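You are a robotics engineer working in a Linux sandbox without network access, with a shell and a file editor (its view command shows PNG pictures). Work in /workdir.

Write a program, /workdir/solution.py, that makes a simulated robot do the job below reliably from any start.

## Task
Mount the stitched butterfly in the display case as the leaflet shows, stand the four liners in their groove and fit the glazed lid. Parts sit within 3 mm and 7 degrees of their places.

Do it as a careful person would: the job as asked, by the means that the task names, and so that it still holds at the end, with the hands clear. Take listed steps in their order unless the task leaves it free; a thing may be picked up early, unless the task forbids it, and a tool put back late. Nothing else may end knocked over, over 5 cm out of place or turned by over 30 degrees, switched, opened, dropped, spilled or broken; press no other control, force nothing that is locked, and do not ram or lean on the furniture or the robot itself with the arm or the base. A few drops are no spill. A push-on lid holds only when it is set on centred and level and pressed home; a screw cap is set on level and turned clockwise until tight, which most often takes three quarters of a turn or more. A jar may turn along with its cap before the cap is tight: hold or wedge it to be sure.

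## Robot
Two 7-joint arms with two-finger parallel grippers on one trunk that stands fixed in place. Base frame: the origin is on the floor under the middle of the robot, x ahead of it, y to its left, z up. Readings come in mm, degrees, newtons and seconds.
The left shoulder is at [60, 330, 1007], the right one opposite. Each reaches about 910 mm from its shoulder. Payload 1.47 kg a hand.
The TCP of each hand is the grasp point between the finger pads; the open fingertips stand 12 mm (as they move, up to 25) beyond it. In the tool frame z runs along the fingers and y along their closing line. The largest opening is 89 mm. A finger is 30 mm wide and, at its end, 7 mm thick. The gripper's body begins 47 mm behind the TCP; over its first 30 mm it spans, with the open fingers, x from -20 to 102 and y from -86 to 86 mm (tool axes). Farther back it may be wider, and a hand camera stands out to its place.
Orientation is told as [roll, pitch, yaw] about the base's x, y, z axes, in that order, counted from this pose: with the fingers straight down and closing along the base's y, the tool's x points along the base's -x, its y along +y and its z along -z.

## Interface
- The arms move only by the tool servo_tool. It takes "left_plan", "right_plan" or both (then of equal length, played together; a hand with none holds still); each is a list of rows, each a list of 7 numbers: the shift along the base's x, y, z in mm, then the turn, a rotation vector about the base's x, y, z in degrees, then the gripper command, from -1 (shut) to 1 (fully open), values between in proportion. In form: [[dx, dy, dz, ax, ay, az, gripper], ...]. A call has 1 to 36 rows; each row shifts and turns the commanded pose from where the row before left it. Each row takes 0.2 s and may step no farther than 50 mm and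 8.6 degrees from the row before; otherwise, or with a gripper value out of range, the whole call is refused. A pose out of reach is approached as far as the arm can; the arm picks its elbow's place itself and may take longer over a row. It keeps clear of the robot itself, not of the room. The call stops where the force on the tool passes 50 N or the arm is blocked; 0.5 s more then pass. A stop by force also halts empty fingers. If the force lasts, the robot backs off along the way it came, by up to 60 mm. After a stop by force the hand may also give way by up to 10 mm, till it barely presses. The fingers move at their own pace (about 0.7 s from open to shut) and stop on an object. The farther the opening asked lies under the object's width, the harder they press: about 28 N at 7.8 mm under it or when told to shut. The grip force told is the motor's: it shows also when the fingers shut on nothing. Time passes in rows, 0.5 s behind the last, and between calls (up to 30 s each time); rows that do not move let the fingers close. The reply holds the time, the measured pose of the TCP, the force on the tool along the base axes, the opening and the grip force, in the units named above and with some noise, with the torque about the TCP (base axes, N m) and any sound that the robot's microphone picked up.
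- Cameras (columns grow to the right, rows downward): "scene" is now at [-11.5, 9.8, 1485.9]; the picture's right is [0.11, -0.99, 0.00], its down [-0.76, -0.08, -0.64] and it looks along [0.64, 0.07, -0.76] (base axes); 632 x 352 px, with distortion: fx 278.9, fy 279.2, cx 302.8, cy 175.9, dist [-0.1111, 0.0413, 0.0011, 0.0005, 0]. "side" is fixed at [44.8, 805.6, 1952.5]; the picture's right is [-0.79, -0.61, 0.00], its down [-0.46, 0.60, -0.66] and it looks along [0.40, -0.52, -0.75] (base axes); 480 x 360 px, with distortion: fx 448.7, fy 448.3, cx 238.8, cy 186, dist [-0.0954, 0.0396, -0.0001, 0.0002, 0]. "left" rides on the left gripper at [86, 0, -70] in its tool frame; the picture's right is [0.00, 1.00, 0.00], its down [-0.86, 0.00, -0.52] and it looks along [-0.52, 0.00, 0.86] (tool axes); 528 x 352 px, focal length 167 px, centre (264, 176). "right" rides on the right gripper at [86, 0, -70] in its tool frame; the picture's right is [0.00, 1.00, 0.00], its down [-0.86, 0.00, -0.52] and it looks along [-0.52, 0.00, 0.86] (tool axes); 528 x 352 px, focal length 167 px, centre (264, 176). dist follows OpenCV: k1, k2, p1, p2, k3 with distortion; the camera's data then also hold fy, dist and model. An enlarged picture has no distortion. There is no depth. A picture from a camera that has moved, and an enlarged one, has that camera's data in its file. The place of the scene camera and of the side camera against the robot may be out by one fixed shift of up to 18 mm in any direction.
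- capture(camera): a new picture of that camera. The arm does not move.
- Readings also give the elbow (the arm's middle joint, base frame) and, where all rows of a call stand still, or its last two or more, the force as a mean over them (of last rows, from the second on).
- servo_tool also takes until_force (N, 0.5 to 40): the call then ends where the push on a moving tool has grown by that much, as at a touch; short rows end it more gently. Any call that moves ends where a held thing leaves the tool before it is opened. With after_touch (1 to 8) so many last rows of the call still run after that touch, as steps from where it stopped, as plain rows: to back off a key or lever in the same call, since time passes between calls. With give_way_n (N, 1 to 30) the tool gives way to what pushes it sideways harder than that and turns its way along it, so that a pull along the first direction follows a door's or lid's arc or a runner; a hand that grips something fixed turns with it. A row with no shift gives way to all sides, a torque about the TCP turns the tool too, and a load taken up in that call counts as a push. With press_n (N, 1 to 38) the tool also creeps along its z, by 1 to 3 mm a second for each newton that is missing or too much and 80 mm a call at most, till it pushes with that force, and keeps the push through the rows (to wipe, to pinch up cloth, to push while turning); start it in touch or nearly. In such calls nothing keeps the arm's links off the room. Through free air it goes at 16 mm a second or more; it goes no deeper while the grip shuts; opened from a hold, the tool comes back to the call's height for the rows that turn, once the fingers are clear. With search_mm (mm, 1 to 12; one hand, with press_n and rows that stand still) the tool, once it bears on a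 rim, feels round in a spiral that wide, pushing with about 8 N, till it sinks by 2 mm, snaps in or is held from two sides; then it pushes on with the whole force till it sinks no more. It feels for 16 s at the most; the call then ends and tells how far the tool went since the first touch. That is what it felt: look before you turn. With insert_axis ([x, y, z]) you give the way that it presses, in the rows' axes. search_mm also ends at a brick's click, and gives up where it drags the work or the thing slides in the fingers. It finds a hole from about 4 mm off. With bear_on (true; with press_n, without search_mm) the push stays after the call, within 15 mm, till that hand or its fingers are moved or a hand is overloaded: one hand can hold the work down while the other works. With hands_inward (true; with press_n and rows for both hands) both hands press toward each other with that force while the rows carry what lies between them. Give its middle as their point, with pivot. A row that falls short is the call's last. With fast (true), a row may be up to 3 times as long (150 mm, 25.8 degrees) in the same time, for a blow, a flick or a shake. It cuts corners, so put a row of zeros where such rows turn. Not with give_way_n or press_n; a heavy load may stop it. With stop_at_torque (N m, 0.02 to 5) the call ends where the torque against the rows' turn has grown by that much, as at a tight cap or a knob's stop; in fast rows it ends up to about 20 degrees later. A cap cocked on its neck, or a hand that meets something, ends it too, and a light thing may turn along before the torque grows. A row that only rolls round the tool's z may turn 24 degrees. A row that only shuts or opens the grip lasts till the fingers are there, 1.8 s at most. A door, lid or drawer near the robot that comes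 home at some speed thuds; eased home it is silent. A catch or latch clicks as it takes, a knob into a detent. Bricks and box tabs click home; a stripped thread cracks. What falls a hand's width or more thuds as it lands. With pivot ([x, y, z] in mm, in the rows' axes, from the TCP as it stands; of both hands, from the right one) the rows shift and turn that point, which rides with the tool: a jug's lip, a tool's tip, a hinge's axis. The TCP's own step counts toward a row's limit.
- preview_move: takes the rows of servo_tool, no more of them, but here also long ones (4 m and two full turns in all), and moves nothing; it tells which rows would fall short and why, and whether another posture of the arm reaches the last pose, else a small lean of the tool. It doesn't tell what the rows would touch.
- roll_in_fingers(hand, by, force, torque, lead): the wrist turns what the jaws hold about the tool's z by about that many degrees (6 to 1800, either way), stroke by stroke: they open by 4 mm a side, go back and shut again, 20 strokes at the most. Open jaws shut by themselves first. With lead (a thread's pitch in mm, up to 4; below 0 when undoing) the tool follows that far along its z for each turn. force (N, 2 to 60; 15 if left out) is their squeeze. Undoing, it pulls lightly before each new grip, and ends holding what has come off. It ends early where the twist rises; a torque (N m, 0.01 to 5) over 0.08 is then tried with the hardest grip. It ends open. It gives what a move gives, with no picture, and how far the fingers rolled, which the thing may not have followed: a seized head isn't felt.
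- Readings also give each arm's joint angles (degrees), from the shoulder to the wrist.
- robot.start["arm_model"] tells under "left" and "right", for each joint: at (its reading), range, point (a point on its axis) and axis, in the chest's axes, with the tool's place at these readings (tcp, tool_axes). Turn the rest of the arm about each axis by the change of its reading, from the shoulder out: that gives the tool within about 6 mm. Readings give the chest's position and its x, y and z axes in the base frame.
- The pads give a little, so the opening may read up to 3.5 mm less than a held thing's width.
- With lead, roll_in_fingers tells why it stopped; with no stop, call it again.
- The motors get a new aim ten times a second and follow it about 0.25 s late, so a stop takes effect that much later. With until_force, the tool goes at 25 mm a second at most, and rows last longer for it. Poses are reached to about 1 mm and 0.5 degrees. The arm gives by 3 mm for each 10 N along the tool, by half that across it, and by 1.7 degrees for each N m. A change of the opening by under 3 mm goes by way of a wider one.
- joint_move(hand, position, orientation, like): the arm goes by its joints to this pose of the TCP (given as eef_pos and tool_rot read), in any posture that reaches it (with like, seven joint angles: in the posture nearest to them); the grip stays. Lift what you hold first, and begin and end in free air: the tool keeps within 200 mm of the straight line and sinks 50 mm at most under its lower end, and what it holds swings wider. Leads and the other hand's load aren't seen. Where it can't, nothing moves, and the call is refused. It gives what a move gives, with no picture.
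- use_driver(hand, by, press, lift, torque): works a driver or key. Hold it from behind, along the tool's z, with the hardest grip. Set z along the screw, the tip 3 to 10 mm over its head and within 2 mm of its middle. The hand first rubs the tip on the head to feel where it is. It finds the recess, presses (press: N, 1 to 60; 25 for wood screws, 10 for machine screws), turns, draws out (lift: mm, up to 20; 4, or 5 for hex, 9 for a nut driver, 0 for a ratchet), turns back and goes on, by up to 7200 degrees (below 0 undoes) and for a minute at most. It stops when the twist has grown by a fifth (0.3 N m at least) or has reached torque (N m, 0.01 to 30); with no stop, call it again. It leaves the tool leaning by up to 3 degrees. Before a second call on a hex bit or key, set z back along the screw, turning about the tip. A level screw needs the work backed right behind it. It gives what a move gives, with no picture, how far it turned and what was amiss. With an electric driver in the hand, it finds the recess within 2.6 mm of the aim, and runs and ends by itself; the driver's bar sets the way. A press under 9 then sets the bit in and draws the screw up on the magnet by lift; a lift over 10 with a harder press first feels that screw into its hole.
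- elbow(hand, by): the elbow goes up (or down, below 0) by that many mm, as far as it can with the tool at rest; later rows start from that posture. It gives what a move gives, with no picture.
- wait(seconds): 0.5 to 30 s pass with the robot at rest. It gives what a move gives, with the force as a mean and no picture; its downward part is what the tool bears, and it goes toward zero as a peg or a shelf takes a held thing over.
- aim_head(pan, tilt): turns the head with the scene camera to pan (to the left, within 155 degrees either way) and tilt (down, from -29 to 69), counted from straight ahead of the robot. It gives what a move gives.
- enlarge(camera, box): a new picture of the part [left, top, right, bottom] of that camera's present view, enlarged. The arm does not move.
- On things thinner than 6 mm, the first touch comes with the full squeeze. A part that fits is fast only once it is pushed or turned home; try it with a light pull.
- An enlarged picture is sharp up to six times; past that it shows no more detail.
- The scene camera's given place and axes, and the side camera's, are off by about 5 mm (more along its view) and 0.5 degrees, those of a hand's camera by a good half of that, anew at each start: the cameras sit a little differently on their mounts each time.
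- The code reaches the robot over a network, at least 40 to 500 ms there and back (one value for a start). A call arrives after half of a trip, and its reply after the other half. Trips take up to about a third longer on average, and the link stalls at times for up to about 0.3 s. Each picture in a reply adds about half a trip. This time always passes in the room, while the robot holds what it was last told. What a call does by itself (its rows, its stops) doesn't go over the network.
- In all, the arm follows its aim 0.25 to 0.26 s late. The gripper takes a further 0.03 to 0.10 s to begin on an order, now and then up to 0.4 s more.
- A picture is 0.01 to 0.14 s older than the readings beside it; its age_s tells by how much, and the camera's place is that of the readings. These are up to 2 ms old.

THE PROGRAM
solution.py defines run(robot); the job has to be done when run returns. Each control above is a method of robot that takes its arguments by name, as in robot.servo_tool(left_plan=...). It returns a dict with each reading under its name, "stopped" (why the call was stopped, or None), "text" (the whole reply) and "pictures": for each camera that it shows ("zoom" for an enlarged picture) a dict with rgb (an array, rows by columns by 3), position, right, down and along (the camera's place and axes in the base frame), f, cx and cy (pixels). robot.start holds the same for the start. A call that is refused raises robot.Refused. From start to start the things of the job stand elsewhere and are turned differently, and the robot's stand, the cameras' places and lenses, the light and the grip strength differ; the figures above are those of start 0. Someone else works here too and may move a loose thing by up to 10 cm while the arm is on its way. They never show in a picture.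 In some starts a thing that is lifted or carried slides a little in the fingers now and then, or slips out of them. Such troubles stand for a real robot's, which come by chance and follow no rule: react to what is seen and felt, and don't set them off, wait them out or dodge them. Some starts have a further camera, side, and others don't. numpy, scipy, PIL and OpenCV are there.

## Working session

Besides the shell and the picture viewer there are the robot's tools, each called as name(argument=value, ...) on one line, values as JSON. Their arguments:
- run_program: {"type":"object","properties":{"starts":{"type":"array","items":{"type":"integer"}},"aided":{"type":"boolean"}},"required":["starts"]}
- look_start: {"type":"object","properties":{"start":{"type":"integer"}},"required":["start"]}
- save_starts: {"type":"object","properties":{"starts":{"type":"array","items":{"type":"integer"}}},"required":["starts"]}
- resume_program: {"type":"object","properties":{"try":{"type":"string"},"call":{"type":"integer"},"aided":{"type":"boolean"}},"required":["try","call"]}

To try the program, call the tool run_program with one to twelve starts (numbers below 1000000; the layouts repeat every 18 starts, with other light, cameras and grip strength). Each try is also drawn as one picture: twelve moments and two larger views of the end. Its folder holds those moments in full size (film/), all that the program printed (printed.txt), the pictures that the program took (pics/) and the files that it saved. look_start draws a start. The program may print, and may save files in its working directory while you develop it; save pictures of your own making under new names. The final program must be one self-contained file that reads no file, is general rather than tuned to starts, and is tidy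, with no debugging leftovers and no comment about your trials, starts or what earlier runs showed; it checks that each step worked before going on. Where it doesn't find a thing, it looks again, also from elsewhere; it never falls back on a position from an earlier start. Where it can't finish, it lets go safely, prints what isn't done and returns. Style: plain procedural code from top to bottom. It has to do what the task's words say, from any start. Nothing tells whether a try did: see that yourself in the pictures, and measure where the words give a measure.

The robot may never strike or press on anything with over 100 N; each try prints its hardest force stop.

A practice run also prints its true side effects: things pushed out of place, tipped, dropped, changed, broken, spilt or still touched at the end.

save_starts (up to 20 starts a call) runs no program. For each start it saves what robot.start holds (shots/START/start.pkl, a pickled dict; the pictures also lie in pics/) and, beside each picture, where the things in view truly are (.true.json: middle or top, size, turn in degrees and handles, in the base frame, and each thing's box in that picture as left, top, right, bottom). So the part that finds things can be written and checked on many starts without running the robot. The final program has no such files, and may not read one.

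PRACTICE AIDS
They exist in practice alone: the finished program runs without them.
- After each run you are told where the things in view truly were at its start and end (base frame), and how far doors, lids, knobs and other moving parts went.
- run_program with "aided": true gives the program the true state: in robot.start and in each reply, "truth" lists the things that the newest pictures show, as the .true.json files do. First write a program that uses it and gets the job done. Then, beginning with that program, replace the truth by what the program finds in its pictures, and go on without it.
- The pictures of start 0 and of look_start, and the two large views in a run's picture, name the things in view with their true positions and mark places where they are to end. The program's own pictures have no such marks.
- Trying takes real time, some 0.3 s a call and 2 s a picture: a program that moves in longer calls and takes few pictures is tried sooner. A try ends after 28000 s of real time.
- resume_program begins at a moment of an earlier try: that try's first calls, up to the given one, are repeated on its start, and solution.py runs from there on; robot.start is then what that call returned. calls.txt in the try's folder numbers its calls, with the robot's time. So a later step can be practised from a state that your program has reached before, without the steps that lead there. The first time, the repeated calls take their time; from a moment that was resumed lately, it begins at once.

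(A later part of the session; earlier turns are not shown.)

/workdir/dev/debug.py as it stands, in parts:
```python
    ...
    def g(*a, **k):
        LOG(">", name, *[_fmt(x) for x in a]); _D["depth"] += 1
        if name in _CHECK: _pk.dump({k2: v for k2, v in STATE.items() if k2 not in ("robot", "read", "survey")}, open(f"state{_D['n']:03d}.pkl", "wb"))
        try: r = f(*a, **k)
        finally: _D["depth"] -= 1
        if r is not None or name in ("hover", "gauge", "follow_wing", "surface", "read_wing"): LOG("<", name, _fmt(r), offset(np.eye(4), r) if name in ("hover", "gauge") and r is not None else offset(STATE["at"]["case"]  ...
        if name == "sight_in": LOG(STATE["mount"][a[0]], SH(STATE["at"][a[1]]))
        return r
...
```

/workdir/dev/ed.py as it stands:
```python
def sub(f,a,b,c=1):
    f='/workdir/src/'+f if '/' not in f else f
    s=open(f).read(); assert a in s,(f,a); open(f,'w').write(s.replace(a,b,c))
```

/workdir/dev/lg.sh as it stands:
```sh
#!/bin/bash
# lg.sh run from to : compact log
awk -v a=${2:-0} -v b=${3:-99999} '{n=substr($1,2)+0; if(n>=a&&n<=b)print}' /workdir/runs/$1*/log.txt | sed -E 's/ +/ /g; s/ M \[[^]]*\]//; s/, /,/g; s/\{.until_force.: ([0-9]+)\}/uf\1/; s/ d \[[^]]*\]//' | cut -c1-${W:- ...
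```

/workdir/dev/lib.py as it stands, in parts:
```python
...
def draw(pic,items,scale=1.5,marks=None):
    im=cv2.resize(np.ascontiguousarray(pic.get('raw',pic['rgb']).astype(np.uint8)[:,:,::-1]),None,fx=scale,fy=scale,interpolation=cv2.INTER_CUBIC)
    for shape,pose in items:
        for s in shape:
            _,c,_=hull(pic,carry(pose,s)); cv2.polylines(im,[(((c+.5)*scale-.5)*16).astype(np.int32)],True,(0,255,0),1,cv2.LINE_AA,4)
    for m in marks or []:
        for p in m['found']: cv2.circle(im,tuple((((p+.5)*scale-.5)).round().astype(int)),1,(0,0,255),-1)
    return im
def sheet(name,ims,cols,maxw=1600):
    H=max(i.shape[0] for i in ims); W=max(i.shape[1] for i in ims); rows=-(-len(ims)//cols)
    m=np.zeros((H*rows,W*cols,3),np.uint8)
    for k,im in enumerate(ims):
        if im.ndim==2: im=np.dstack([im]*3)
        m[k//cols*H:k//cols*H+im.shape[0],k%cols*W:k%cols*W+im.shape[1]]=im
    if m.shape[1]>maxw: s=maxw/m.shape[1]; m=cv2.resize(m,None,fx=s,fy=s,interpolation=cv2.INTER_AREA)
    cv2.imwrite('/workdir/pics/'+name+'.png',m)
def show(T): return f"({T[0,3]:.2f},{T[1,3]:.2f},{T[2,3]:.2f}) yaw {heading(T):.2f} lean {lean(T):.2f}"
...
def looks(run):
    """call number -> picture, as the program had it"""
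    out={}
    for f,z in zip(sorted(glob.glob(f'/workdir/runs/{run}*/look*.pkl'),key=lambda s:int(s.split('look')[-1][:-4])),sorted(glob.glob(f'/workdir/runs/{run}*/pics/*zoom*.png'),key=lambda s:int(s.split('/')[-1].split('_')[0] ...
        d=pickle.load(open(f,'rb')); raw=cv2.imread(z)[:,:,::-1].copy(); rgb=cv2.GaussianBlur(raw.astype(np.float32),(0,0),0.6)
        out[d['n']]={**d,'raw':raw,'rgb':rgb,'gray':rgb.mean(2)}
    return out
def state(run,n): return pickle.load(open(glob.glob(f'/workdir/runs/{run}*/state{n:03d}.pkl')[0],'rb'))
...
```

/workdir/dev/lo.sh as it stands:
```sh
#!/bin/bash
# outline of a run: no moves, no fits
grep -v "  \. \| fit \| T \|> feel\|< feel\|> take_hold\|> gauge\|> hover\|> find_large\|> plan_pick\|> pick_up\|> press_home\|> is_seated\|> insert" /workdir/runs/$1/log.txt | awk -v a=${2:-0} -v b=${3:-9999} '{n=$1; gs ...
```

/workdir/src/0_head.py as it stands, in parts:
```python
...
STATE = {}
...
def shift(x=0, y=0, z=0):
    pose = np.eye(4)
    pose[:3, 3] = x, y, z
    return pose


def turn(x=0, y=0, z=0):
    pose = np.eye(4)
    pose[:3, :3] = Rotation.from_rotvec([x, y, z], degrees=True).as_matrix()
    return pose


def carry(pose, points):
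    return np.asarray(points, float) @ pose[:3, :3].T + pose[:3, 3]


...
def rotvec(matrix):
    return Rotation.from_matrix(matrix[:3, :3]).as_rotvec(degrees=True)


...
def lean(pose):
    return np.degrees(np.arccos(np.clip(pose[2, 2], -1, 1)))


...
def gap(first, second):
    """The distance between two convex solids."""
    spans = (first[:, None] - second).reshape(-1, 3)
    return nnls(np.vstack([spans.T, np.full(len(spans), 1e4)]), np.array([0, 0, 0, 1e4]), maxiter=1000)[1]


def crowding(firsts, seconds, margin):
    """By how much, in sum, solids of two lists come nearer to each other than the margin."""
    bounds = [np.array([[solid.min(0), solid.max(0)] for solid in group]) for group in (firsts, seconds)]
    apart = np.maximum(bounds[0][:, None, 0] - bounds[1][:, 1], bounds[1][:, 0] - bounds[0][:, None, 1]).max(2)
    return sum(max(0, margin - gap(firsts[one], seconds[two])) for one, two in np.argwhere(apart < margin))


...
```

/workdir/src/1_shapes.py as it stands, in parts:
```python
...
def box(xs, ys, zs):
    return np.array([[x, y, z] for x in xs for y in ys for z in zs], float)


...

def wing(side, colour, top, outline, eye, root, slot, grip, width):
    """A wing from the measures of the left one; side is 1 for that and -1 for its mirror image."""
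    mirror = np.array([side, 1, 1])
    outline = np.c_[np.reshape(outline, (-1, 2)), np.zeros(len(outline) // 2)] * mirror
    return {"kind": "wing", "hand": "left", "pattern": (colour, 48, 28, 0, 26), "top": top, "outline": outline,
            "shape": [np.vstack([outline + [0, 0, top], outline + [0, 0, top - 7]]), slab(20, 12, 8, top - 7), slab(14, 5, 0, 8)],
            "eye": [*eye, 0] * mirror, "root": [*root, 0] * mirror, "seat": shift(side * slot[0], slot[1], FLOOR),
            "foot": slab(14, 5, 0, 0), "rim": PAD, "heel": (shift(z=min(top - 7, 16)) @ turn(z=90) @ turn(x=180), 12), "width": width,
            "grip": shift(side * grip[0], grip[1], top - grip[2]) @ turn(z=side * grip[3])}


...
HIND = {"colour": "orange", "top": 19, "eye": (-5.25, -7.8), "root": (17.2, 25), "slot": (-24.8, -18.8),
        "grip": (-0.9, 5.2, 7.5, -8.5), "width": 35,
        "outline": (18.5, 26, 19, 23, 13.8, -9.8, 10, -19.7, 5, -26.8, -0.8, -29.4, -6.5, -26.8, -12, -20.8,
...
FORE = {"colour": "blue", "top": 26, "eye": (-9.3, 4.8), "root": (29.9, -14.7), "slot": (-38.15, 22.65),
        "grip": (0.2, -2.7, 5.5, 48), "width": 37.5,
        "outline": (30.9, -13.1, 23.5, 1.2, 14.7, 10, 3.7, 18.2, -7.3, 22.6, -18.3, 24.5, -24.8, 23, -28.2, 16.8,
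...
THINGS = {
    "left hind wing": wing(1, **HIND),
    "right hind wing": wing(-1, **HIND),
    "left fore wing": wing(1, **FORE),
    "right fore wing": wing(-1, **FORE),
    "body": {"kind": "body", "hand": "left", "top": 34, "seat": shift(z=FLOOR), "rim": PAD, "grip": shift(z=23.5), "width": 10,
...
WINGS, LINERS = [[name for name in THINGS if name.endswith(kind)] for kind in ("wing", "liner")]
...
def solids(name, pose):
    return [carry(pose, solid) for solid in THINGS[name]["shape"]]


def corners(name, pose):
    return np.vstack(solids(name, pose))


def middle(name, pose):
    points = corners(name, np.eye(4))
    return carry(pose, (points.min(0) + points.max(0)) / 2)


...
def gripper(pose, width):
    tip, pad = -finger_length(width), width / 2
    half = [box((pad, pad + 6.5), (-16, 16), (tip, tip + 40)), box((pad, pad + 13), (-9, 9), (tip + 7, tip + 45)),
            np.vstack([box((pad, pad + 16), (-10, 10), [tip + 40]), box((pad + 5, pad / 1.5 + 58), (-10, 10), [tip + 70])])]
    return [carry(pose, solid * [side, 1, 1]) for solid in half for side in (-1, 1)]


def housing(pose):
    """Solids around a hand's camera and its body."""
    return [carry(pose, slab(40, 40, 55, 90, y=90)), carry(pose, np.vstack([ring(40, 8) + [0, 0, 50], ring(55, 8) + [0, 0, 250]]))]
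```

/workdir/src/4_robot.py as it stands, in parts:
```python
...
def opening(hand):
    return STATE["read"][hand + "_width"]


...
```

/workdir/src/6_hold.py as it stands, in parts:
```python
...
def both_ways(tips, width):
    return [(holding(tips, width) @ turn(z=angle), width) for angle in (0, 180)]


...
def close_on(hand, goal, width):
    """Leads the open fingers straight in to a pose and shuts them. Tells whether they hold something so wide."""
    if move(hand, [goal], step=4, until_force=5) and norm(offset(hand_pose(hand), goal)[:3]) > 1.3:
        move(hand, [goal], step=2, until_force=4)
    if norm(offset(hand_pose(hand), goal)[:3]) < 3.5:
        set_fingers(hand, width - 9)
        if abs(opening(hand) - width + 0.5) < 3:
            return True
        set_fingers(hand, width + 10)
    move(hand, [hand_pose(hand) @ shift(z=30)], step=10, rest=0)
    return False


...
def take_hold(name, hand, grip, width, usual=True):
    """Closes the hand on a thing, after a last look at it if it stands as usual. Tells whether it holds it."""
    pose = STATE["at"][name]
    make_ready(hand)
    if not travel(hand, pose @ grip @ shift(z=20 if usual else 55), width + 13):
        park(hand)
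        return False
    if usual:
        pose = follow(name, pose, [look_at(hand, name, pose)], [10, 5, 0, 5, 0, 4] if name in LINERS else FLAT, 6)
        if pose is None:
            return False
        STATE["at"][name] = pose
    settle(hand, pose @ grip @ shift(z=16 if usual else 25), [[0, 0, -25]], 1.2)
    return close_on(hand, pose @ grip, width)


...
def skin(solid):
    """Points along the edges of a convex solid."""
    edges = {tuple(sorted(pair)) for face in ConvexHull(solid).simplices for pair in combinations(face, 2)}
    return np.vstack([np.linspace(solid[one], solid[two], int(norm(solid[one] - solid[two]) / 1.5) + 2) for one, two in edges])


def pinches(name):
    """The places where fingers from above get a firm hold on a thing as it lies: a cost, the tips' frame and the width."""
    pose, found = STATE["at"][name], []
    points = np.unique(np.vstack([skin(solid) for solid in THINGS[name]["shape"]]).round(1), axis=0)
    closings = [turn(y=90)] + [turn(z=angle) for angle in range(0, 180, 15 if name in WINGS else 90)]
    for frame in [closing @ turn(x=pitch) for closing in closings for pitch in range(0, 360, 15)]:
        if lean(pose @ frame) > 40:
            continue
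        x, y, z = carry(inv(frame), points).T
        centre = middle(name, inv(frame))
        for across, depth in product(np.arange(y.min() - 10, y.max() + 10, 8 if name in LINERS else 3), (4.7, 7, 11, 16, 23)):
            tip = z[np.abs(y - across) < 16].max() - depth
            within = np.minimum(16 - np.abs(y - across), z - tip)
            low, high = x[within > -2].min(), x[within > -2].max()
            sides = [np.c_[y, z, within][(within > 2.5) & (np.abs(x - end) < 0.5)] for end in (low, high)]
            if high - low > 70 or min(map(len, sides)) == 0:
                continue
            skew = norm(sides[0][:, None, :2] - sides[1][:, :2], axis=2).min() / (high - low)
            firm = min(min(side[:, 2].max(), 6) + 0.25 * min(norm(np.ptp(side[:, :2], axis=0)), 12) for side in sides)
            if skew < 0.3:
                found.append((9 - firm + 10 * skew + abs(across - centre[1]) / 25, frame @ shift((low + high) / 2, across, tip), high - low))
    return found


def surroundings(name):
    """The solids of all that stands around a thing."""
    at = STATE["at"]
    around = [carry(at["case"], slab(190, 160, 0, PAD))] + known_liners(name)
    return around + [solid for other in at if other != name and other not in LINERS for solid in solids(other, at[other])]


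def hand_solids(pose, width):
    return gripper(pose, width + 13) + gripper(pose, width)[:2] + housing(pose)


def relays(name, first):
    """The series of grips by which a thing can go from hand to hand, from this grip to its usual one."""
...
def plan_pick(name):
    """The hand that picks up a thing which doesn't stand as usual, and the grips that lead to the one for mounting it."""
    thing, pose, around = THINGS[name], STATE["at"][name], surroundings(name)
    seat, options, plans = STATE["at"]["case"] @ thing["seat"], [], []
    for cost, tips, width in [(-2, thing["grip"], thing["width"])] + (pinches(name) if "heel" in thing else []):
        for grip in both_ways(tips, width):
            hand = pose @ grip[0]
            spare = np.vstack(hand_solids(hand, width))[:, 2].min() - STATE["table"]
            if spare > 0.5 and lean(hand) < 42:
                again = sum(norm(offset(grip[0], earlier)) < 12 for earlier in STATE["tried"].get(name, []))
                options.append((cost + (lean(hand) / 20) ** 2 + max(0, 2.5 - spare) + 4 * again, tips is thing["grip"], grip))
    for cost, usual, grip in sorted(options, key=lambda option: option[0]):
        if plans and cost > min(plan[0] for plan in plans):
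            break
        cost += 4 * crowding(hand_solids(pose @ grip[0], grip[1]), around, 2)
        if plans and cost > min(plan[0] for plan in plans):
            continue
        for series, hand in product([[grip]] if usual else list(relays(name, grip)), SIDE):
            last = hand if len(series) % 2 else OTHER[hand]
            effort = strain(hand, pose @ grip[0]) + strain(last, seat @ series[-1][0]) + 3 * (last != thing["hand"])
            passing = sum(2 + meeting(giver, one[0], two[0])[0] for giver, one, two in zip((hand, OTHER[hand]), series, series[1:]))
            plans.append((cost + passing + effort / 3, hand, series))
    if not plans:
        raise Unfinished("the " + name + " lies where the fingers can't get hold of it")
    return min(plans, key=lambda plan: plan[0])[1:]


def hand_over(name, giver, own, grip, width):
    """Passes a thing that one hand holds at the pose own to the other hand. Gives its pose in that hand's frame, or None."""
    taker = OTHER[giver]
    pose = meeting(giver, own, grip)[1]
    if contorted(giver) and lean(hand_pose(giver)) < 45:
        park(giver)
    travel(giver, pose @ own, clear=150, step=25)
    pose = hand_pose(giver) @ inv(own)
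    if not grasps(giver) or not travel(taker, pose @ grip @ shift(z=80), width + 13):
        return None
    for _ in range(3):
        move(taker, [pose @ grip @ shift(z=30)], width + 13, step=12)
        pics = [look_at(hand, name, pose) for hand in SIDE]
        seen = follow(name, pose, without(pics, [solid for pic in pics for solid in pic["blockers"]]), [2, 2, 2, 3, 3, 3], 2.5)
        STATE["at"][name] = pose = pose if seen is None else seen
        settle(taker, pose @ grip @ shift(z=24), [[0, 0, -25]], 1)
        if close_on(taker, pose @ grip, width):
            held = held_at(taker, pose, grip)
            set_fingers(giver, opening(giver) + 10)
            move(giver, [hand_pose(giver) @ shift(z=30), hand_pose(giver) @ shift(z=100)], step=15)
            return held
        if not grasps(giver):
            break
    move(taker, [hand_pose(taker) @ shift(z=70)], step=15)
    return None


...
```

```bash
cd /workdir/dev; for s in 22 43 28 29; do echo == $s; n=$(grep DROP /workdir/runs/022_start$s/log.txt | head -1 | sed -E 's/^\[([0-9]+)\].*/\1/'); W=200 ./lo.sh 022_start$s $n | head -60; grep " T " /workdir/runs/022_start$s/log.txt | awk -v n=$n '{k=substr($1,2)+0; if(k>n)print}' | cut -c1-200 | head -12; done
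```

```text
== 22
[131] DROP right hind wing 0.61
[131] < insert False 
[132] > set_down right hind wing left (-1.7,-4.4,-35.5|-8.5,0.0)
[137] < find_large (567.5,-61.5,740.0|-87.8,0.0) 
[137] > find_part [right hind wing]
[139] > recognise_wing right hind wing (534.6,49.3,740.0|-180.0,0.0)
[149] < recognise_wing [right hind wing,(533.3,59.1,744.2|-88.2,41.9)] 
[149] UNFINISHED the right hind wing lies where the fingers can't get hold of it
[137]     T hind wing[532, 54, 751]y-89t42 butterfly body[500, 198, 763]y-95t0 wing board[543, 194, 747]y-95t0
== 43
[112] DROP left hind wing 0.47
[112] < insert False 
[113] > set_down left hind wing left (1.7,-4.3,-36.2|8.5,0.0)
[118] < find_large (584.5,-2.7,740.0|-92.8,0.0) 
[118] > find_part [left hind wing]
[120] > recognise_wing left hind wing (509.1,111.4,740.0|-180.0,0.0)
[129] < recognise_wing [left hind wing,(504.5,107.9,742.1|-75.8,32.9)] 
[129] UNFINISHED the left hind wing lies where the fingers can't get hold of it
[118]     T hind wing[508, 110, 750]y-74t33 butterfly body[434, 240, 763]y-81t0
== 28
[129] DROP right hind wing 0.62
[129] < insert False 
[130] > set_down right hind wing left (-1.7,-5.1,-35.7|-8.5,0.0)
[135] < find_large (554.9,56.6,740.0|-91.5,0.0) 
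[135] > find_part [right hind wing]
[137] > recognise_wing right hind wing (522.2,176.3,740.0|-135.0,0.0)
[146] < recognise_wing [right hind wing,(519.9,160.5,745.1|-88.0,52.0)] 
[146] < plan_pick [right,[[(38.9,-23.3,15.5|15.0,90.0),7.00],[(0.9,5.2,35.8|8.5,0.0),35]]] 
[152] < take_hold False 
[152] < pick_up [None,None] 
[152] > find_part [right hind wing]
[156] > recognise_wing right hind wing (518.6,187.9,740.0|-180.0,0.0)
[166] < recognise_wing [right hind wing,(518.6,175.9,745.5|-93.3,52.3)] 
[166] < plan_pick [right,[[(36.0,-27.4,15.5|0.0,90.0),7.00],[(0.9,5.2,35.8|8.5,0.0),35]]] 
[174] < take_hold False 
[174] < pick_up [None,None] 
[174] > find_part [right hind wing]
[178] > recognise_wing right hind wing (527.2,109.4,740.0|-180.0,0.0)
[194] > recognise_wing right hind wing (531.5,110.5,740.0|-20.0,0.0)
[217] UNFINISHED the right hind wing isn't to be seen
[135]     T hind wing[518, 168, 751]y-94t52
[156]     T display case[545, 74, 756]y-97t0 hind wing[528, 101, 755]y-97t0 hind wing[517, 184, 751]y-99t52
[178]     T display case[542, 86, 756]y-100t0 hind wing[526, 114, 755]y-100t0 fore wing[576, 251, 759]y-96t0 hind wing[518, 198, 755]y174t90 fore wing[586, 353, 759]y-96t0 wing board[536, 307, 747]y-9
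== 29
[108] DROP left hind wing 0.28
[108] < insert False 
[109] > set_down left hind wing left (1.7,-4.7,-36.6|8.5,0.0)
[114] < find_large (609.4,-56.8,739.9|-89.4,0.0) 
[114] > find_part [left hind wing]
[116] > recognise_wing left hind wing (600.5,84.7,739.9|-180.0,0.0)
[125] < recognise_wing [left hind wing,(602.7,98.3,745.2|-92.3,52.3)] 
[125] < plan_pick [left,[[(-30.0,-26.5,15.5|0.0,90.0),7.00],[(-0.9,5.2,35.8|-8.5,0.0),35]]] 
[129] < take_hold False 
[129] < pick_up [None,None] 
[129] > find_part [left hind wing]
[131] > recognise_wing left hind wing (602.5,86.2,739.9|-45.0,0.0)
[141] < recognise_wing [left hind wing,(602.4,98.2,745.2|-92.3,52.4)] 
[141] < plan_pick [left,[[(-26.8,-29.1,15.5|-15.0,90.0),7.00],[(-0.9,5.2,35.8|-8.5,0.0),35]]] 
[146] < take_hold False 
[146] < pick_up [None,None] 
[146] > find_part [left hind wing]
[148] > recognise_wing left hind wing (600.5,84.2,739.9|-45.0,0.0)
[158] < recognise_wing [left hind wing,(602.5,95.6,744.8|-92.4,52.0)] 
[158] < plan_pick [left,[[(-30.0,-26.5,15.5|0.0,90.0),7.00],[(-0.9,5.2,35.8|-8.5,0.0),35]]] 
[162] < take_hold False 
[162] < pick_up [None,None] 
[162] > find_part [left hind wing]
[164] > recognise_wing left hind wing (600.5,84.2,739.9|-45.0,0.0)
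[174] < recognise_wing [left hind wing,(603.2,94.5,745.0|-92.7,52.3)] 
[174] < plan_pick [left,[[(-30.0,-26.5,15.5|0.0,90.0),7.00],[(-0.9,5.2,35.8|-8.5,0.0),35]]] 
[178] < take_hold False 
[178] < pick_up [None,None] 
[178] > find_part [left hind wing]
[180] > recognise_wing left hind wing (602.5,78.2,739.9|-45.0,0.0)
[190] < recognise_wing [left hind wing,(603.8,89.5,744.8|-93.9,52.0)] 
[190] < plan_pick [left,[[(-26.8,-29.1,15.5|-15.0,90.0),7.00],[(-0.9,5.2,35.8|-8.5,0.0),35]]] 
[194] < take_hold False 
[194] < pick_up [None,None] 
[194] > find_part [left hind wing]
[196] > recognise_wing left hind wing (602.7,74.4,739.9|-45.0,0.0)
[206] < recognise_wing [left hind wing,(604.2,86.0,744.9|-94.1,52.2)] 
[206] < plan_pick [left,[[(-30.0,-26.5,15.5|-180.0,90.0),7.00],[(-0.9,5.2,35.8|-8.5,0.0),35]]] 
[210] < take_hold False 
[210] < pick_up [None,None] 
[210] UNFINISHED the left hind wing doesn't go in
[114]     T hind wing[600, 90, 751]y-87t52
[131]     T hind wing[599, 269, 755]y-89t0 fore wing[691, 255, 759]y-89t0 butterfly body[603, 203, 763]y-89t0 wing board[646, 203, 747]y-89t0
[148]     T hind wing[600, 87, 751]y-87t52 hind wing[595, 264, 755]y-88t0 fore wing[687, 252, 759]y-88t0 butterfly body[600, 198, 763]y-88t0 wing board[643, 200, 747]y-88t0
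[164]     T hind wing[600, 86, 751]y-87t52 hind wing[595, 263, 755]y-88t0 butterfly body[601, 197, 763]y-88t0 wing board[644, 199, 747]y-88t0
[180]     T hind wing[601, 81, 751]y-88t52 hind wing[592, 258, 755]y-86t0 fore wing[685, 249, 759]y-86t0 butterfly body[600, 192, 763]y-86t0 wing board[643, 195, 747]y-86t0
[196]     T hind wing[601, 78, 751]y-89t52 hind wing[591, 254, 755]y-86t0 fore wing[684, 246, 759]y-86t0 butterfly body[599, 189, 763]y-86t0 wing board[642, 192, 747]y-86t0
```

```bash
cd /workdir/dev; W=220 ./lg.sh 022_start29 125 146 | grep -v "look\|fit" | awk '{k=substr($1,2)+0; if(k<130||k>140)print}'; W=220 ./lg.sh 022_start28 146 152;  W=220 ./lg.sh 022_start28 166 174; cat > /tmp/a.py <<'EOF'
from lib import *
ims=[]
for run,ks in (('022_start22',(139,142)),('022_start43',(120,125)),('022_start29',(116,121)),('022_start28',(137,176))):
    L=looks(run)
    for k in ks: ims.append(draw(L[min(L,key=lambda j:abs(j-k))],[],0.75))
sheet('a',ims,4)
EOF
python3 - < /tmp/a.py
```

```text
[125] < recognise_wing [left hind wing,(602.7,98.3,745.2|-92.3,52.3)] 
[125] > pick_up left hind wing
[125] > plan_pick left hind wing
[125] < plan_pick [left,[[(-30.0,-26.5,15.5|0.0,90.0),7.00],[(-0.9,5.2,35.8|-8.5,0.0),35]]] 
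[125] > take_hold left hind wing left (-30.0,-26.5,15.5|0.0,90.0) 7.00 False
[126] . l 30 [ -5.2 57.9 -13.8] g20 (571.8,140.9,817.9|-98.3,38.7) F [-0.2,0.3,0.6] w 20.7 0.0 J [-3,25,14,117,51,42,-40]
[127] . l 6 [ 0.3 -17.6 -23.7] g20 (571.9,123.0,794.5|-98.3,38.7) F [1.2,-0.2,0.0] w 20.7 0.2 J [-2,28,15,116,53,38,-41]
[128] . l 8 [ 1.1 -15.3 -19.8] g20 uf5 (572.9,114.0,784.8|-98.4,38.7) F [-0.6,-0.7,1.2] w 20.1 0.1 J [0,30,14,115,55,37,-42] stopped in row 6 (left hand): TOUCH
[129] . l 3 [-1.2 18.7 23.4] g20 (570.7,133.4,807.3|-98.3,38.7) F [-0.5,-0.3,-1.6] w 20.4 0.1 J [-1,26,12,117,53,41,-41]
[129] < take_hold False 
[129] < pick_up [None,None] 
[129] > find_part [left hind wing]
[141] < recognise_wing [left hind wing,(602.4,98.2,745.2|-92.3,52.4)] 
[141] > pick_up left hind wing
[141] > plan_pick left hind wing
[141] < plan_pick [left,[[(-26.8,-29.1,15.5|-15.0,90.0),7.00],[(-0.9,5.2,35.8|-8.5,0.0),35]]] 
[141] > take_hold left hind wing left (-26.8,-29.1,15.5|-15.0,90.0) 7.00 False
[142] . l 29 [ 4.2 51.8 -16.6] g20 (584.6,135.5,815.7|-103.7,37.8) F [0.4,-0.3,-1.1] w 20.0 0.0 J [-1,35,10,98,35,61,-27]
[143] . l 6 [ -8.8 -15.3 -24.1] g20 (575.6,122.1,792.1|-103.1,37.8) F [-0.2,0.1,0.0] w 20.0 0.0 J [0,36,11,100,36,57,-28]
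[144] . l 3 [ 0.2 -1.9 -0.5] g20 (575.5,120.3,792.2|-103.6,38.3) F [-0.1,-0.4,-0.1] w 20.0 0.0 J [0,37,11,100,37,57,-28]
[145] . l 8 [ -5.2 -14.4 -20.3] g20 uf5 (574.7,113.9,784.5|-103.6,38.0) F [-1.2,1.0,1.0] w 20.0 0.1 J [0,37,11,100,37,56,-28] stopped in row 5 (left hand): TOUCH
[146] . l 4 [ 6.6 17.3 23.6] g20 (579.9,131.8,807.6|-103.6,37.9) F [0.1,0.2,-0.1] w 20.0 0.0 J [-1,35,10,100,36,59,-27]
[146] < take_hold False 
[146] < pick_up [None,None] 
[146] > find_part [left hind wing]
[146] < recognise_wing [right hind wing,(519.9,160.5,745.1|-88.0,52.0)] 
[146] > pick_up right hind wing
[146] > plan_pick right hind wing
[146] < plan_pick [right,[[(38.9,-23.3,15.5|15.0,90.0),7.00],[(0.9,5.2,35.8|8.5,0.0),35]]] 
[146] > take_hold right hind wing right (38.9,-23.3,15.5|15.0,90.0) 7.00 False
[147] . l 3 [ 0. 0. 76.3] g89 (501.0,175.7,910.8|90.3,0.1) F [0.2,0.1,0.3] w 88.7 0.1 J [-26,4,46,122,-4,54,-157]
[148] . joint_move [-21.5,-31.3,1.0,137.0,0.6,74.3,-20.7] (359.6,440.4,1019.6|-90.0,0.0) t 277.4
[149] . r 16 [ 144.4 553.5 -194.6] g20 (504.6,112.3,826.9|-76.7,38.1) F [-0.5,-0.7,0.4] w 19.4 0.1 J [13,38,26,99,33,41,-4]
[150] . r 7 [ -6.1 19. -25.3] g20 (498.6,131.6,800.5|-76.9,38.5) F [-0.1,0.6,1.7] w 19.4 0.1 J [15,42,26,97,33,38,-4]
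[151] . r 7 [ -5.5 14.2 -18.5] g20 uf5 (494.4,143.4,787.4|-76.9,38.7) F [0.1,1.8,2.6] w 21.1 0.0 J [16,44,26,96,33,36,-4] stopped in row 7 (right hand): TOUCH
[152] . r 3 [ 6.7 -17.5 23.4] g20 (502.8,125.5,810.8|-76.9,38.5) F [-1.1,-0.3,0.3] w 19.3 0.0 J [14,41,26,97,33,39,-4]
[152] < take_hold False 
[152] < pick_up [None,None] 
[152] > find_part [right hind wing]
[166] < recognise_wing [right hind wing,(518.6,175.9,745.5|-93.3,52.3)] 
[166] > pick_up right hind wing
[166] > plan_pick right hind wing
[166] < plan_pick [right,[[(36.0,-27.4,15.5|0.0,90.0),7.00],[(0.9,5.2,35.8|8.5,0.0),35]]] 
[166] > take_hold right hind wing right (36.0,-27.4,15.5|0.0,90.0) 7.00 False
[167] . l 3 [ 0. 0. 77.4] g89 (496.2,189.0,911.1|89.9,0.2) F [-0.2,-0.4,0.3] w 88.7 0.1 J [-46,3,65,124,-4,53,-159]
[168] . joint_move [-21.7,-31.4,1.3,137.0,0.7,74.4,-20.8] (359.4,439.5,1020.2|-90.0,0.0) t 330.7
[169] . r 16 [ 120.7 571.2 -197.5] g20 (480.3,130.9,820.7|-87.3,38.6) F [0.0,-0.9,-0.7] w 19.3 0.2 J [14,33,35,115,45,8,-6]
[170] . r 6 [ 4. 19.5 -21.5] g20 (484.9,149.1,802.2|-87.0,38.6) F [-0.5,-1.9,4.3] w 19.3 0.0 J [17,38,33,111,43,6,-5]
[171] . r 3 [-0.6 1.3 -3. ] g20 (485.4,149.9,799.5|-87.1,38.6) F [0.4,-2.1,3.9] w 20.1 0.1 J [17,38,33,111,43,6,-6]
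[172] . r 3 [-1.1 0.5 -0.3] g20 (484.7,150.8,798.6|-87.3,38.6) F [1.1,-2.2,3.5] w 20.1 0.0 J [17,38,33,111,43,6,-5]
[173] . r 8 [ 2. 15. -18.9] g20 uf5 (486.0,158.0,794.5|-87.3,38.7) F [-0.6,0.3,1.6] w 20.2 0.0 J [18,40,32,109,43,6,-5] stopped in row 5 (right hand): TOUCH
[174] . r 4 [ -2.9 -18.5 23.4] g20 (483.9,139.2,816.1|-87.4,38.7) F [-0.2,-0.8,0.6] w 19.4 0.1 J [15,35,34,113,44,8,-5]
[174] < take_hold False 
[174] < pick_up [None,None] 
[174] > find_part [right hind wing]
```

View /workdir/pics/a.png

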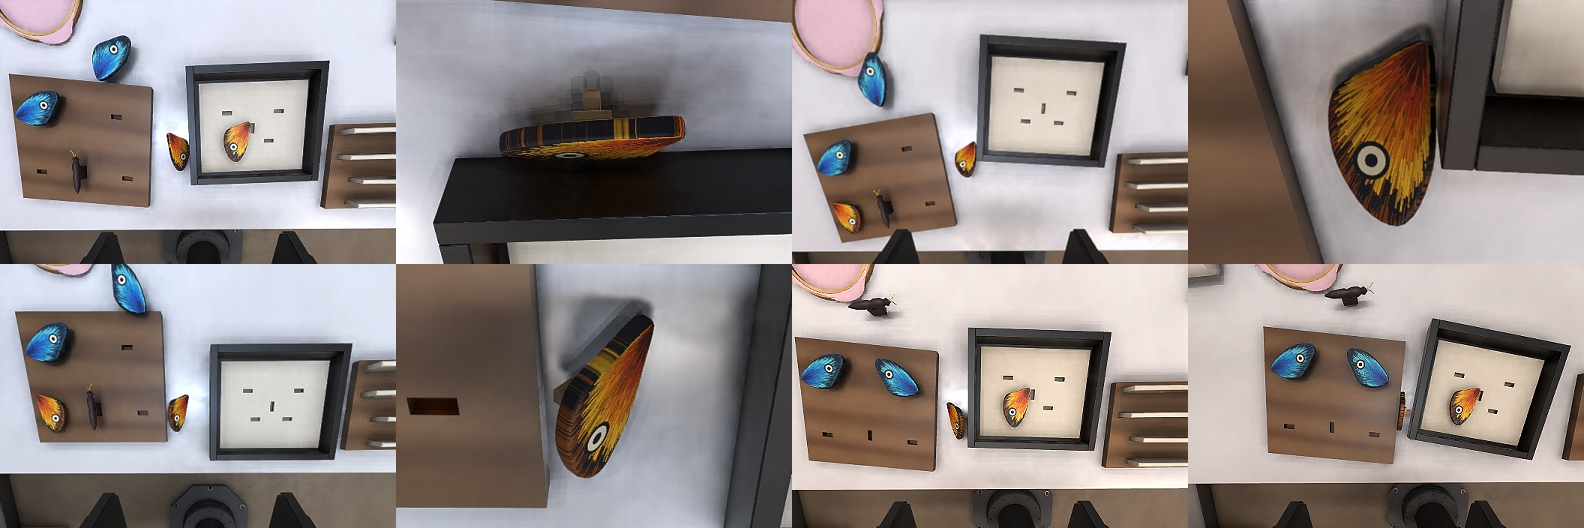

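```bash
cd /workdir/runs; for f in $(grep -l "left the tool" */log.txt); do echo "== $f"; n=$(grep "left the tool" $f | head -1 | sed -E 's/^\[([0-9]+)\].*/\1/'); awk -v n=$n '{k=substr($1,2)+0; if(k>=n-2&&k<=n)print}' $f | sed -E 's/ +/ /g; s/ M \[[^]]*\]//; s/ J \[[^]]*\]//' | cut -c1-200 | grep -v fit; grep " T " $f | awk -v n=$n '{k=substr($1,2)+0; if(k>n)print}' | cut -c1-200 | head -2; done
```

```text
== 010_start8/log.txt
[82] > follow_wing right hind wing (574.4,-29.4,758.1|-86.7,0.5) pic
[82] < follow_wing (574.5,-29.3,758.8|-86.8,0.3) 
[82] < watch (-1.5,-5.5,-35.4|-8.9,0.5) [ -1.53 -5.54 -35.41 -0.09 0.51 -8.87]
[83] . l 3 [-2.4 -2.6 -3.9] g26 (579.1,-33.7,791.3|-77.9,0.3) F [0.6, -0.3, -0.1] w 34.6 22.7
[84] . l 3 [ 0.3 1.4 -0.9] g26 (579.5,-32.2,790.0|-77.9,0.4) F [0.8, -0.8, -0.1] w 26.0 0.1 stopped in row 3 (left hand): the held thing left the tool; the commanded pose is now the measured one
[88]      T hind wing[574, -33, 755]y-86t0
[129]      T hind wing[576, 16, 768]y-86t2
== 014_start20/log.txt
[73] . l 3 [0. 0. 0.] g26 (481.5,233.5,781.2|-83.4,0.2) F [1.1, 0.4, -0.4] w 34.8 27.4
[73] < take_hold True 
[74] . l 5 [ 0. 0. 14.] g26 (482.2,231.3,794.8|-83.4,0.2) F [-0.6, 0.1, 0.1] w 34.8 27.3
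[74] > insert right hind wing left (-1.7,-5.0,-35.4|-8.5,0.0)
[74] > hover right hind wing left (-1.7,-5.0,-35.4|-8.5,0.0) (24.8,-18.8,14.0|0.0,0.0)
[75] . l 17 [ 50.5 -349.3 1.9] g26 (504.0,66.1,830.5|-83.7,0.5) F [-0.9, -2.3, -0.5] w 25.7 0.0 stopped in row 9 (left hand): the held thing left the tool; the commanded pose is now the measured one
[76]      T hind wing[480, 200, 763]y-92t23
== 015_start38/log.txt
[145] . l 3 [0. 0. 0.] g28 (561.4,218.4,791.8|-139.4,0.5) F [0.2, 0.6, -0.1] w 38.0 28.0
[145] < take_hold True 
[146] . l 5 [ 0. 0. 14.] g28 (560.8,218.3,806.5|-139.4,0.5) F [-0.4, -0.5, -0.4] w 38.0 27.8
[146] > insert right fore wing left (-1.9,2.0,-45.0|48.0,0.0)
[146] > hover right fore wing left (-1.9,2.0,-45.0|48.0,0.0) (38.1,22.6,14.0|0.0,0.0)
[147] . l 17 [ 5. -350.6 0.6] g28 (564.2,-25.2,840.9|-139.4,0.3) F [-0.1, -1.5, 0.4] w 28.6 0.0 stopped in row 12 (left hand): the held thing left the tool; the commanded pose is now the measured one
[148]      T fore wing[558, 113, 765]y-84t40
== 015_start43/log.txt
[176] . l 3 [0. 0. 0.] g1 (435.1,239.1,792.5|-80.8,0.3) F [0.1, 0.9, 0.9] w 10.2 28.0
[176] < take_hold True 
[177] . l 5 [ 0. 0. 14.] g1 (436.5,237.9,806.1|-80.8,0.3) F [-1.0, -0.6, -0.2] w 10.0 27.5
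[177] > insert body left (0.0,1.3,-47.5|0.0,0.0)
[177] > gauge body left (0.0,1.3,-47.5|0.0,0.0) (0.0,-13.0,14.0|0.0,0.0)
[177] > hover body left (0.0,1.3,-47.5|0.0,0.0) (0.0,-13.0,14.0|0.0,0.0)
[178] . l 15 [ 136.8 -243.5 3.2] g1 (519.8,88.3,841.8|-87.7,0.4) F [0.0, -1.6, -0.5] w 0.3 23.0 stopped in row 10 (left hand): the held thing left the tool; the commanded pose is now the measured one
[178] < hover None 
[178] < gauge None 
[178] < insert False 
[182]     T butterfly body[469, 174, 759]y-61t87
[219]      T butterfly leaflet[834, 14, 873]y-91t0 thread spool[1025, 210, 768]y-90t0
== 020_start22/log.txt
[174] . r 3 [0. 0. 0.] g18 (359.9,-440.1,1020.0|-90.0,0.1) F [0.7, -0.2, 0.3] w 17.9 0.0
[175] . l 3 [ 0. 0. 66.1] g40 (487.6,150.5,912.1|-173.2,2.0) F [0.1, 0.9, -0.2] w 47.7 1.7
[176] . joint_move stopped (left hand): the held thing left the tool; the commanded pose is now the measured one [-23.0, 4.2, 44.9, 121.8, -5.0, 57.7, -55.4] (489.5,169.9,915.6|-170.0,2.6) t 351.6
[184]     T hind wing[491, 130, 762]y-125t34
[209]      T hind wing[519, 3, 919]y46t105 fore wing[594, 242, 759]y-95t0 wing board[544, 194, 747]y-95t0
== 020_start28/log.txt
[499] . l 1 [0. 0. 0.] g57 (506.6,27.4,912.8|-3.8,67.5) F [-0.2, 0.6, 0.5] w 67.5 24.9
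[500] . joint_move [-22.0, -31.3, 1.5, 136.9, 0.8, 74.3, -20.8] (359.9,440.4,1020.0|-89.8,0.0) t 1065.2
[501] . l 23 [ 236.5 -84.4 -199.2] g57 (567.6,365.9,843.1|-68.9,0.5) F [-1.1, -0.2, -0.8] w 56.7 0.0 stopped in row 21 (left hand): the held thing left the tool; the commanded pose is now the measured
[506]     T fore wing[491, 375, 768]y-73t58
[533]      T fore wing[509, 5, 917]y-50t45
```

```bash
cd /workdir/dev; python3 - <<'EOF'
s=open('/workdir/src/6_hold.py').read()
a=s.index('def pinches('); b=s.index('def surroundings(')
s=s[:a]+'''def pinches(name):
    """The places where fingers from above get a hold on a thing as it lies: a cost, the tips' frame and the width."""
    pose, found = STATE["at"][name], []
    points = np.unique(np.vstack([skin(solid) for solid in THINGS[name]["shape"]]).round(1), axis=0)
    floor = max(carry(pose, points)[:, 2].min(), STATE["table"]) + 1.3
    closings = [turn(y=90)] + [turn(z=angle) for angle in range(0, 180, 15 if name in WINGS else 90)]
    frames = [closing @ turn(x=pitch) for closing in closings for pitch in range(0, 360, 15)]
    frames += [turn(*-rotvec(pose)) @ turn(z=angle) for angle in range(0, 180, 10) if name not in LINERS]
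    for frame in [frame for frame in frames if lean(pose @ frame) < 40]:
        x, y, z = carry(inv(frame), points).T
        centre, height = middle(name, inv(frame)), (pose @ frame)[2]
        for across in np.arange(y.min() - 10, y.max() + 10, 8 if name in LINERS else 3):
            between = np.abs(y - across) < 16
            lowest = (box((x[between].min() - 11, x[between].max() + 11), (across - 16, across + 16), [0]) @ height[:3]).min() + height[3]
            for tip in {max(z[between].max() - depth, (floor - lowest) / height[2]) for depth in (4.7, 7, 11, 16, 23, 33)}:
                within = np.minimum(16 - np.abs(y - across), z - tip)
                if within.max() < 2.5:
                    continue
                low, high = x[within > -1.5].min(), x[within > -1.5].max()
                sides = [np.c_[y, z, within][(within > 2.5) & (np.abs(x - end) < 0.7)] for end in (low, high)]
                if high - low > 70 or min(map(len, sides)) == 0:
                    continue
                skew = norm(sides[0][:, None, :2] - sides[1][:, :2], axis=2).min() / (high - low + 1)
                firm = min(min(side[:, 2].max(), 6) + 0.25 * min(norm(np.ptp(side[:, :2], axis=0)), 12) for side in sides)
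                if skew < 0.45:
                    found.append((9 - firm + 12 * skew + abs(across - centre[1]) / 25, frame @ shift((low + high) / 2, across, tip), high - low))
    return found


'''+s[b:]
s=s.replace('gripper(pose, width + 13) + gripper(pose, width)[:2]','gripper(pose, width + 9) + gripper(pose, width)[:2]')
s=s.replace('''        cost += 4 * crowding(hand_solids(pose @ grip[0], grip[1]), around, 2)
        if plans and cost > min(plan[0] for plan in plans):
            continue
''','''        fingers = hand_solids(pose @ grip[0], grip[1])
        if crowding(fingers, around, 0.5):
            continue
        cost += 1.5 * crowding(fingers, around, 2.5)
''')
s=s.replace('''shift(z=20 if usual else 55), width + 13)''','''shift(z=20 if usual else 55), width + (13 if usual else 9))''')
s=s.replace('shift(z=80), width + 13)','shift(z=80), width + 9)').replace('shift(z=30)], width + 13, step=12)','shift(z=30)], width + 9, step=12)')
open('/workdir/src/6_hold.py','w').write(s)
EOF
cat > p2.py <<'EOF'
from lib import *
import time
for run,n in (('022_start22',149),('022_start43',129),('022_start29',125),('022_start28',146)):
    STATE.update(state(run,n)); name=[w for w in WINGS if w in STATE['tried'] and w not in STATE['mounted']][0]; t=time.time()
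    try:
        h,se=plan_pick(name); P=STATE['at'][name]
        print(run,name,h,[(show(g[0]),round(g[1],1)) for g in se],'world',show(P@se[0][0]),round(time.time()-t,1))
    except Unfinished as e: print(run,e,round(time.time()-t,1))
EOF
python3 p2.py
```

```text
022_start22 the right hind wing lies where the fingers can't get hold of it 10.4
022_start43 the left hind wing lies where the fingers can't get hold of it 4.6
022_start29 the left hind wing lies where the fingers can't get hold of it 8.2
022_start28 the right hind wing lies where the fingers can't get hold of it 5.2
```

```bash
cd /workdir/dev; cat > p3.py <<'EOF'
from lib import *
import time
for run,n in (('022_start22',149),('022_start43',129),('022_start29',125),('022_start28',146)):
    STATE.update(state(run,n)); name=[w for w in WINGS if w in STATE['tried'] and w not in STATE['mounted']][0]; P=STATE['at'][name]
    around=surroundings(name); F=sorted(pinches(name),key=lambda f:f[0]); print(run,name,show(P),len(F),'low',corners(name,P)[:,2].min().round(1), 'gap',min(gap(s,a) for s in solids(name,P) for a in around))
    k=0
    for c,t,w in F:
        for g in both_ways(t,w)[:1]:
            hs=hand_solids(P@g[0],w); sp=np.vstack(hs)[:,2].min()-STATE['table']; cr=crowding(hs,around,0.5)
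            if cr==0 and k<5: print('  ',round(c,1),show(P@t),round(w,1),'spare',round(sp,1),cr,len(list(relays(name,g))),len(list(relays(name,both_ways(t,w)[1]))));k+=1
EOF
python3 p3.py
```

```text
022_start22 right hind wing (533.31,59.12,744.21) yaw -88.22 lean 41.87 511 low 739.5 gap 0.16378660856039184
   0.8 (533.29,58.06,749.41) yaw 12.69 lean 10.79 58.5 spare 2.1 0 0 0
   0.8 (532.63,58.17,752.92) yaw 12.69 lean 10.79 58.5 spare 5.6 0 0 0
   0.8 (533.16,55.50,753.44) yaw 11.37 lean 21.49 58.5 spare 2.1 0 0 0
   1.0 (532.61,60.99,749.41) yaw 12.69 lean 10.79 58.5 spare 2.1 0 0 0
   1.0 (531.99,61.09,752.71) yaw 12.69 lean 10.79 58.5 spare 5.4 0 0 0
022_start43 left hind wing (504.52,107.88,742.10) yaw -75.77 lean 32.91 337 low 739.6 gap 0.6484447400506238
   6.7 (508.68,111.77,741.30) yaw 30.00 lean 0.00 45.3 spare 1.3 0 0 0
   6.8 (510.19,109.18,741.30) yaw 30.00 lean 0.00 45.4 spare 1.3 0 0 0
   6.9 (507.13,114.34,741.30) yaw 30.00 lean 0.00 45.2 spare 1.3 0 0 0
   7.0 (505.58,116.91,741.30) yaw 30.00 lean 0.00 45.1 spare 1.3 0 0 0
   7.1 (504.07,119.50,741.30) yaw 30.00 lean 0.00 45.1 spare 1.3 0 0 0
022_start29 left hind wing (602.74,98.28,745.16) yaw -92.31 lean 52.34 352 low 739.4 gap 2.6166587337101355
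   0.0 (601.05,94.14,764.84) yaw 76.44 lean 38.03 7.0 spare 14.7 0 0 0
   0.1 (603.93,93.36,764.60) yaw 76.44 lean 38.03 7.0 spare 14.5 0 0 0
   0.1 (598.16,94.92,765.08) yaw 76.44 lean 38.03 7.0 spare 14.9 0 0 0
   0.2 (606.82,92.58,764.37) yaw 76.44 lean 38.03 7.0 spare 14.2 0 0 0
   0.3 (595.27,95.70,765.31) yaw 76.44 lean 38.03 7.0 spare 15.2 0 0 0
022_start28 right hind wing (519.94,160.47,745.15) yaw -88.00 lean 51.96 349 low 739.4 gap 3.0218111277906443
   0.9 (514.08,173.55,753.89) yaw -5.04 lean 19.24 49.1 spare 2.7 0 0 0
   1.0 (513.59,175.28,755.49) yaw -2.55 lean 21.45 48.9 spare 2.7 0 0 0
   1.1 (514.31,176.55,753.89) yaw -5.04 lean 19.24 49.1 spare 2.7 0 0 0
   1.1 (513.82,178.33,755.49) yaw -2.55 lean 21.45 48.9 spare 2.7 0 0 0
   1.1 (513.48,175.23,755.80) yaw -2.55 lean 21.45 48.9 spare 3.0 0 0 0
```

```bash
cd /workdir/dev; cat > p4.py <<'EOF'
from lib import *
for name in WINGS[::2]+['body','far liner']:
    t=THINGS[name]
    for i,h in enumerate(both_ways(*t['heel'])):
        for j,u in enumerate(both_ways(t['grip'],t['width'])):
            A,B=hand_solids(*h),hand_solids(*u)
            print(name,i,j,sorted((round(gap(a,b),1),m,n) for m,a in enumerate(A) for n,b in enumerate(B))[:3],crowding(housing(h[0]),housing(u[0]),25))
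EOF
python3 p4.py
```

```text
left hind wing 0 0 [(0.0, 0, 7), (0.0, 6, 7), (0.8, 1, 6)] 0
left hind wing 0 1 [(0.0, 0, 6), (0.0, 6, 6), (0.8, 1, 7)] 0
left hind wing 1 0 [(0.0, 1, 7), (0.0, 7, 7), (0.8, 0, 6)] 0
left hind wing 1 1 [(0.0, 1, 6), (0.0, 7, 6), (0.8, 0, 7)] 0
left fore wing 0 0 [(4.3, 0, 6), (4.3, 1, 7), (4.5, 6, 6)] 0
left fore wing 0 1 [(4.3, 0, 7), (4.3, 1, 6), (4.5, 6, 7)] 0
left fore wing 1 0 [(4.3, 0, 7), (4.3, 1, 6), (4.5, 6, 7)] 0
left fore wing 1 1 [(4.3, 0, 6), (4.3, 1, 7), (4.5, 6, 6)] 0
body 0 0 [(7.2, 0, 0), (7.2, 1, 1), (7.3, 0, 6)] 0
body 0 1 [(7.2, 0, 1), (7.2, 1, 0), (7.3, 0, 7)] 0
body 1 0 [(7.2, 0, 1), (7.2, 1, 0), (7.3, 0, 7)] 0
body 1 1 [(7.2, 0, 0), (7.2, 1, 1), (7.3, 0, 6)] 0
far liner 0 0 [(15.7, 0, 0), (15.7, 1, 1), (15.8, 0, 6)] 0
far liner 0 1 [(15.7, 0, 1), (15.7, 1, 0), (15.8, 0, 7)] 0
far liner 1 0 [(15.7, 0, 1), (15.7, 1, 0), (15.8, 0, 7)] 0
far liner 1 1 [(15.7, 0, 0), (15.7, 1, 1), (15.8, 0, 6)] 0
```

```bash
cd /workdir/dev; python3 - <<'EOF'
from ed import sub
sub('1_shapes.py','slot, grip, width):','slot, grip, width, heel):')
sub('1_shapes.py','"heel": (shift(z=min(top - 7, 16)) @ turn(z=90) @ turn(x=180), 12)','"heel": (shift(z=heel[0]) @ turn(z=90) @ turn(x=180), heel[1])')
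sub('1_shapes.py','"width": 35,','"width": 35, "heel": (6.5, 5),')
sub('1_shapes.py','"width": 37.5,','"width": 37.5, "heel": (15, 12),')
sub('6_hold.py','if abs(opening(hand) - width + 0.5) < 3:','if -3.5 < opening(hand) - width < 7.8:')
EOF
python3 p2.py
```

```text
022_start22 right hind wing left [('(-19.73,-4.61,22.23) yaw -75.00 lean 45.00', np.float64(58.5)), ('(0.00,-0.00,-18.19) yaw 0.00 lean 180.00', 5), ('(0.90,5.20,35.79) yaw 8.50 lean 0.00', 35)] world (528.68,58.83,773.92) yaw -167.31 lean 10.79 13.4
022_start43 the left hind wing lies where the fingers can't get hold of it 3.9
022_start29 left hind wing left [('(-15.24,-7.87,32.07) yaw -75.00 lean 45.00', np.float64(49.1)), ('(0.00,-0.00,-18.19) yaw 0.00 lean 180.00', 5), ('(-0.90,5.20,35.79) yaw -8.50 lean 0.00', 35)] world (589.30,83.71,775.66) yaw -175.40 lean 19.57 10.1
022_start28 right hind wing left [('(14.49,-7.66,32.61) yaw 75.00 lean 45.00', np.float64(49.1)), ('(0.00,-0.00,-18.19) yaw 0.00 lean 180.00', 5), ('(0.90,5.20,35.79) yaw 8.50 lean 0.00', 35)] world (506.88,175.85,775.56) yaw -5.04 lean 19.24 6.6
```

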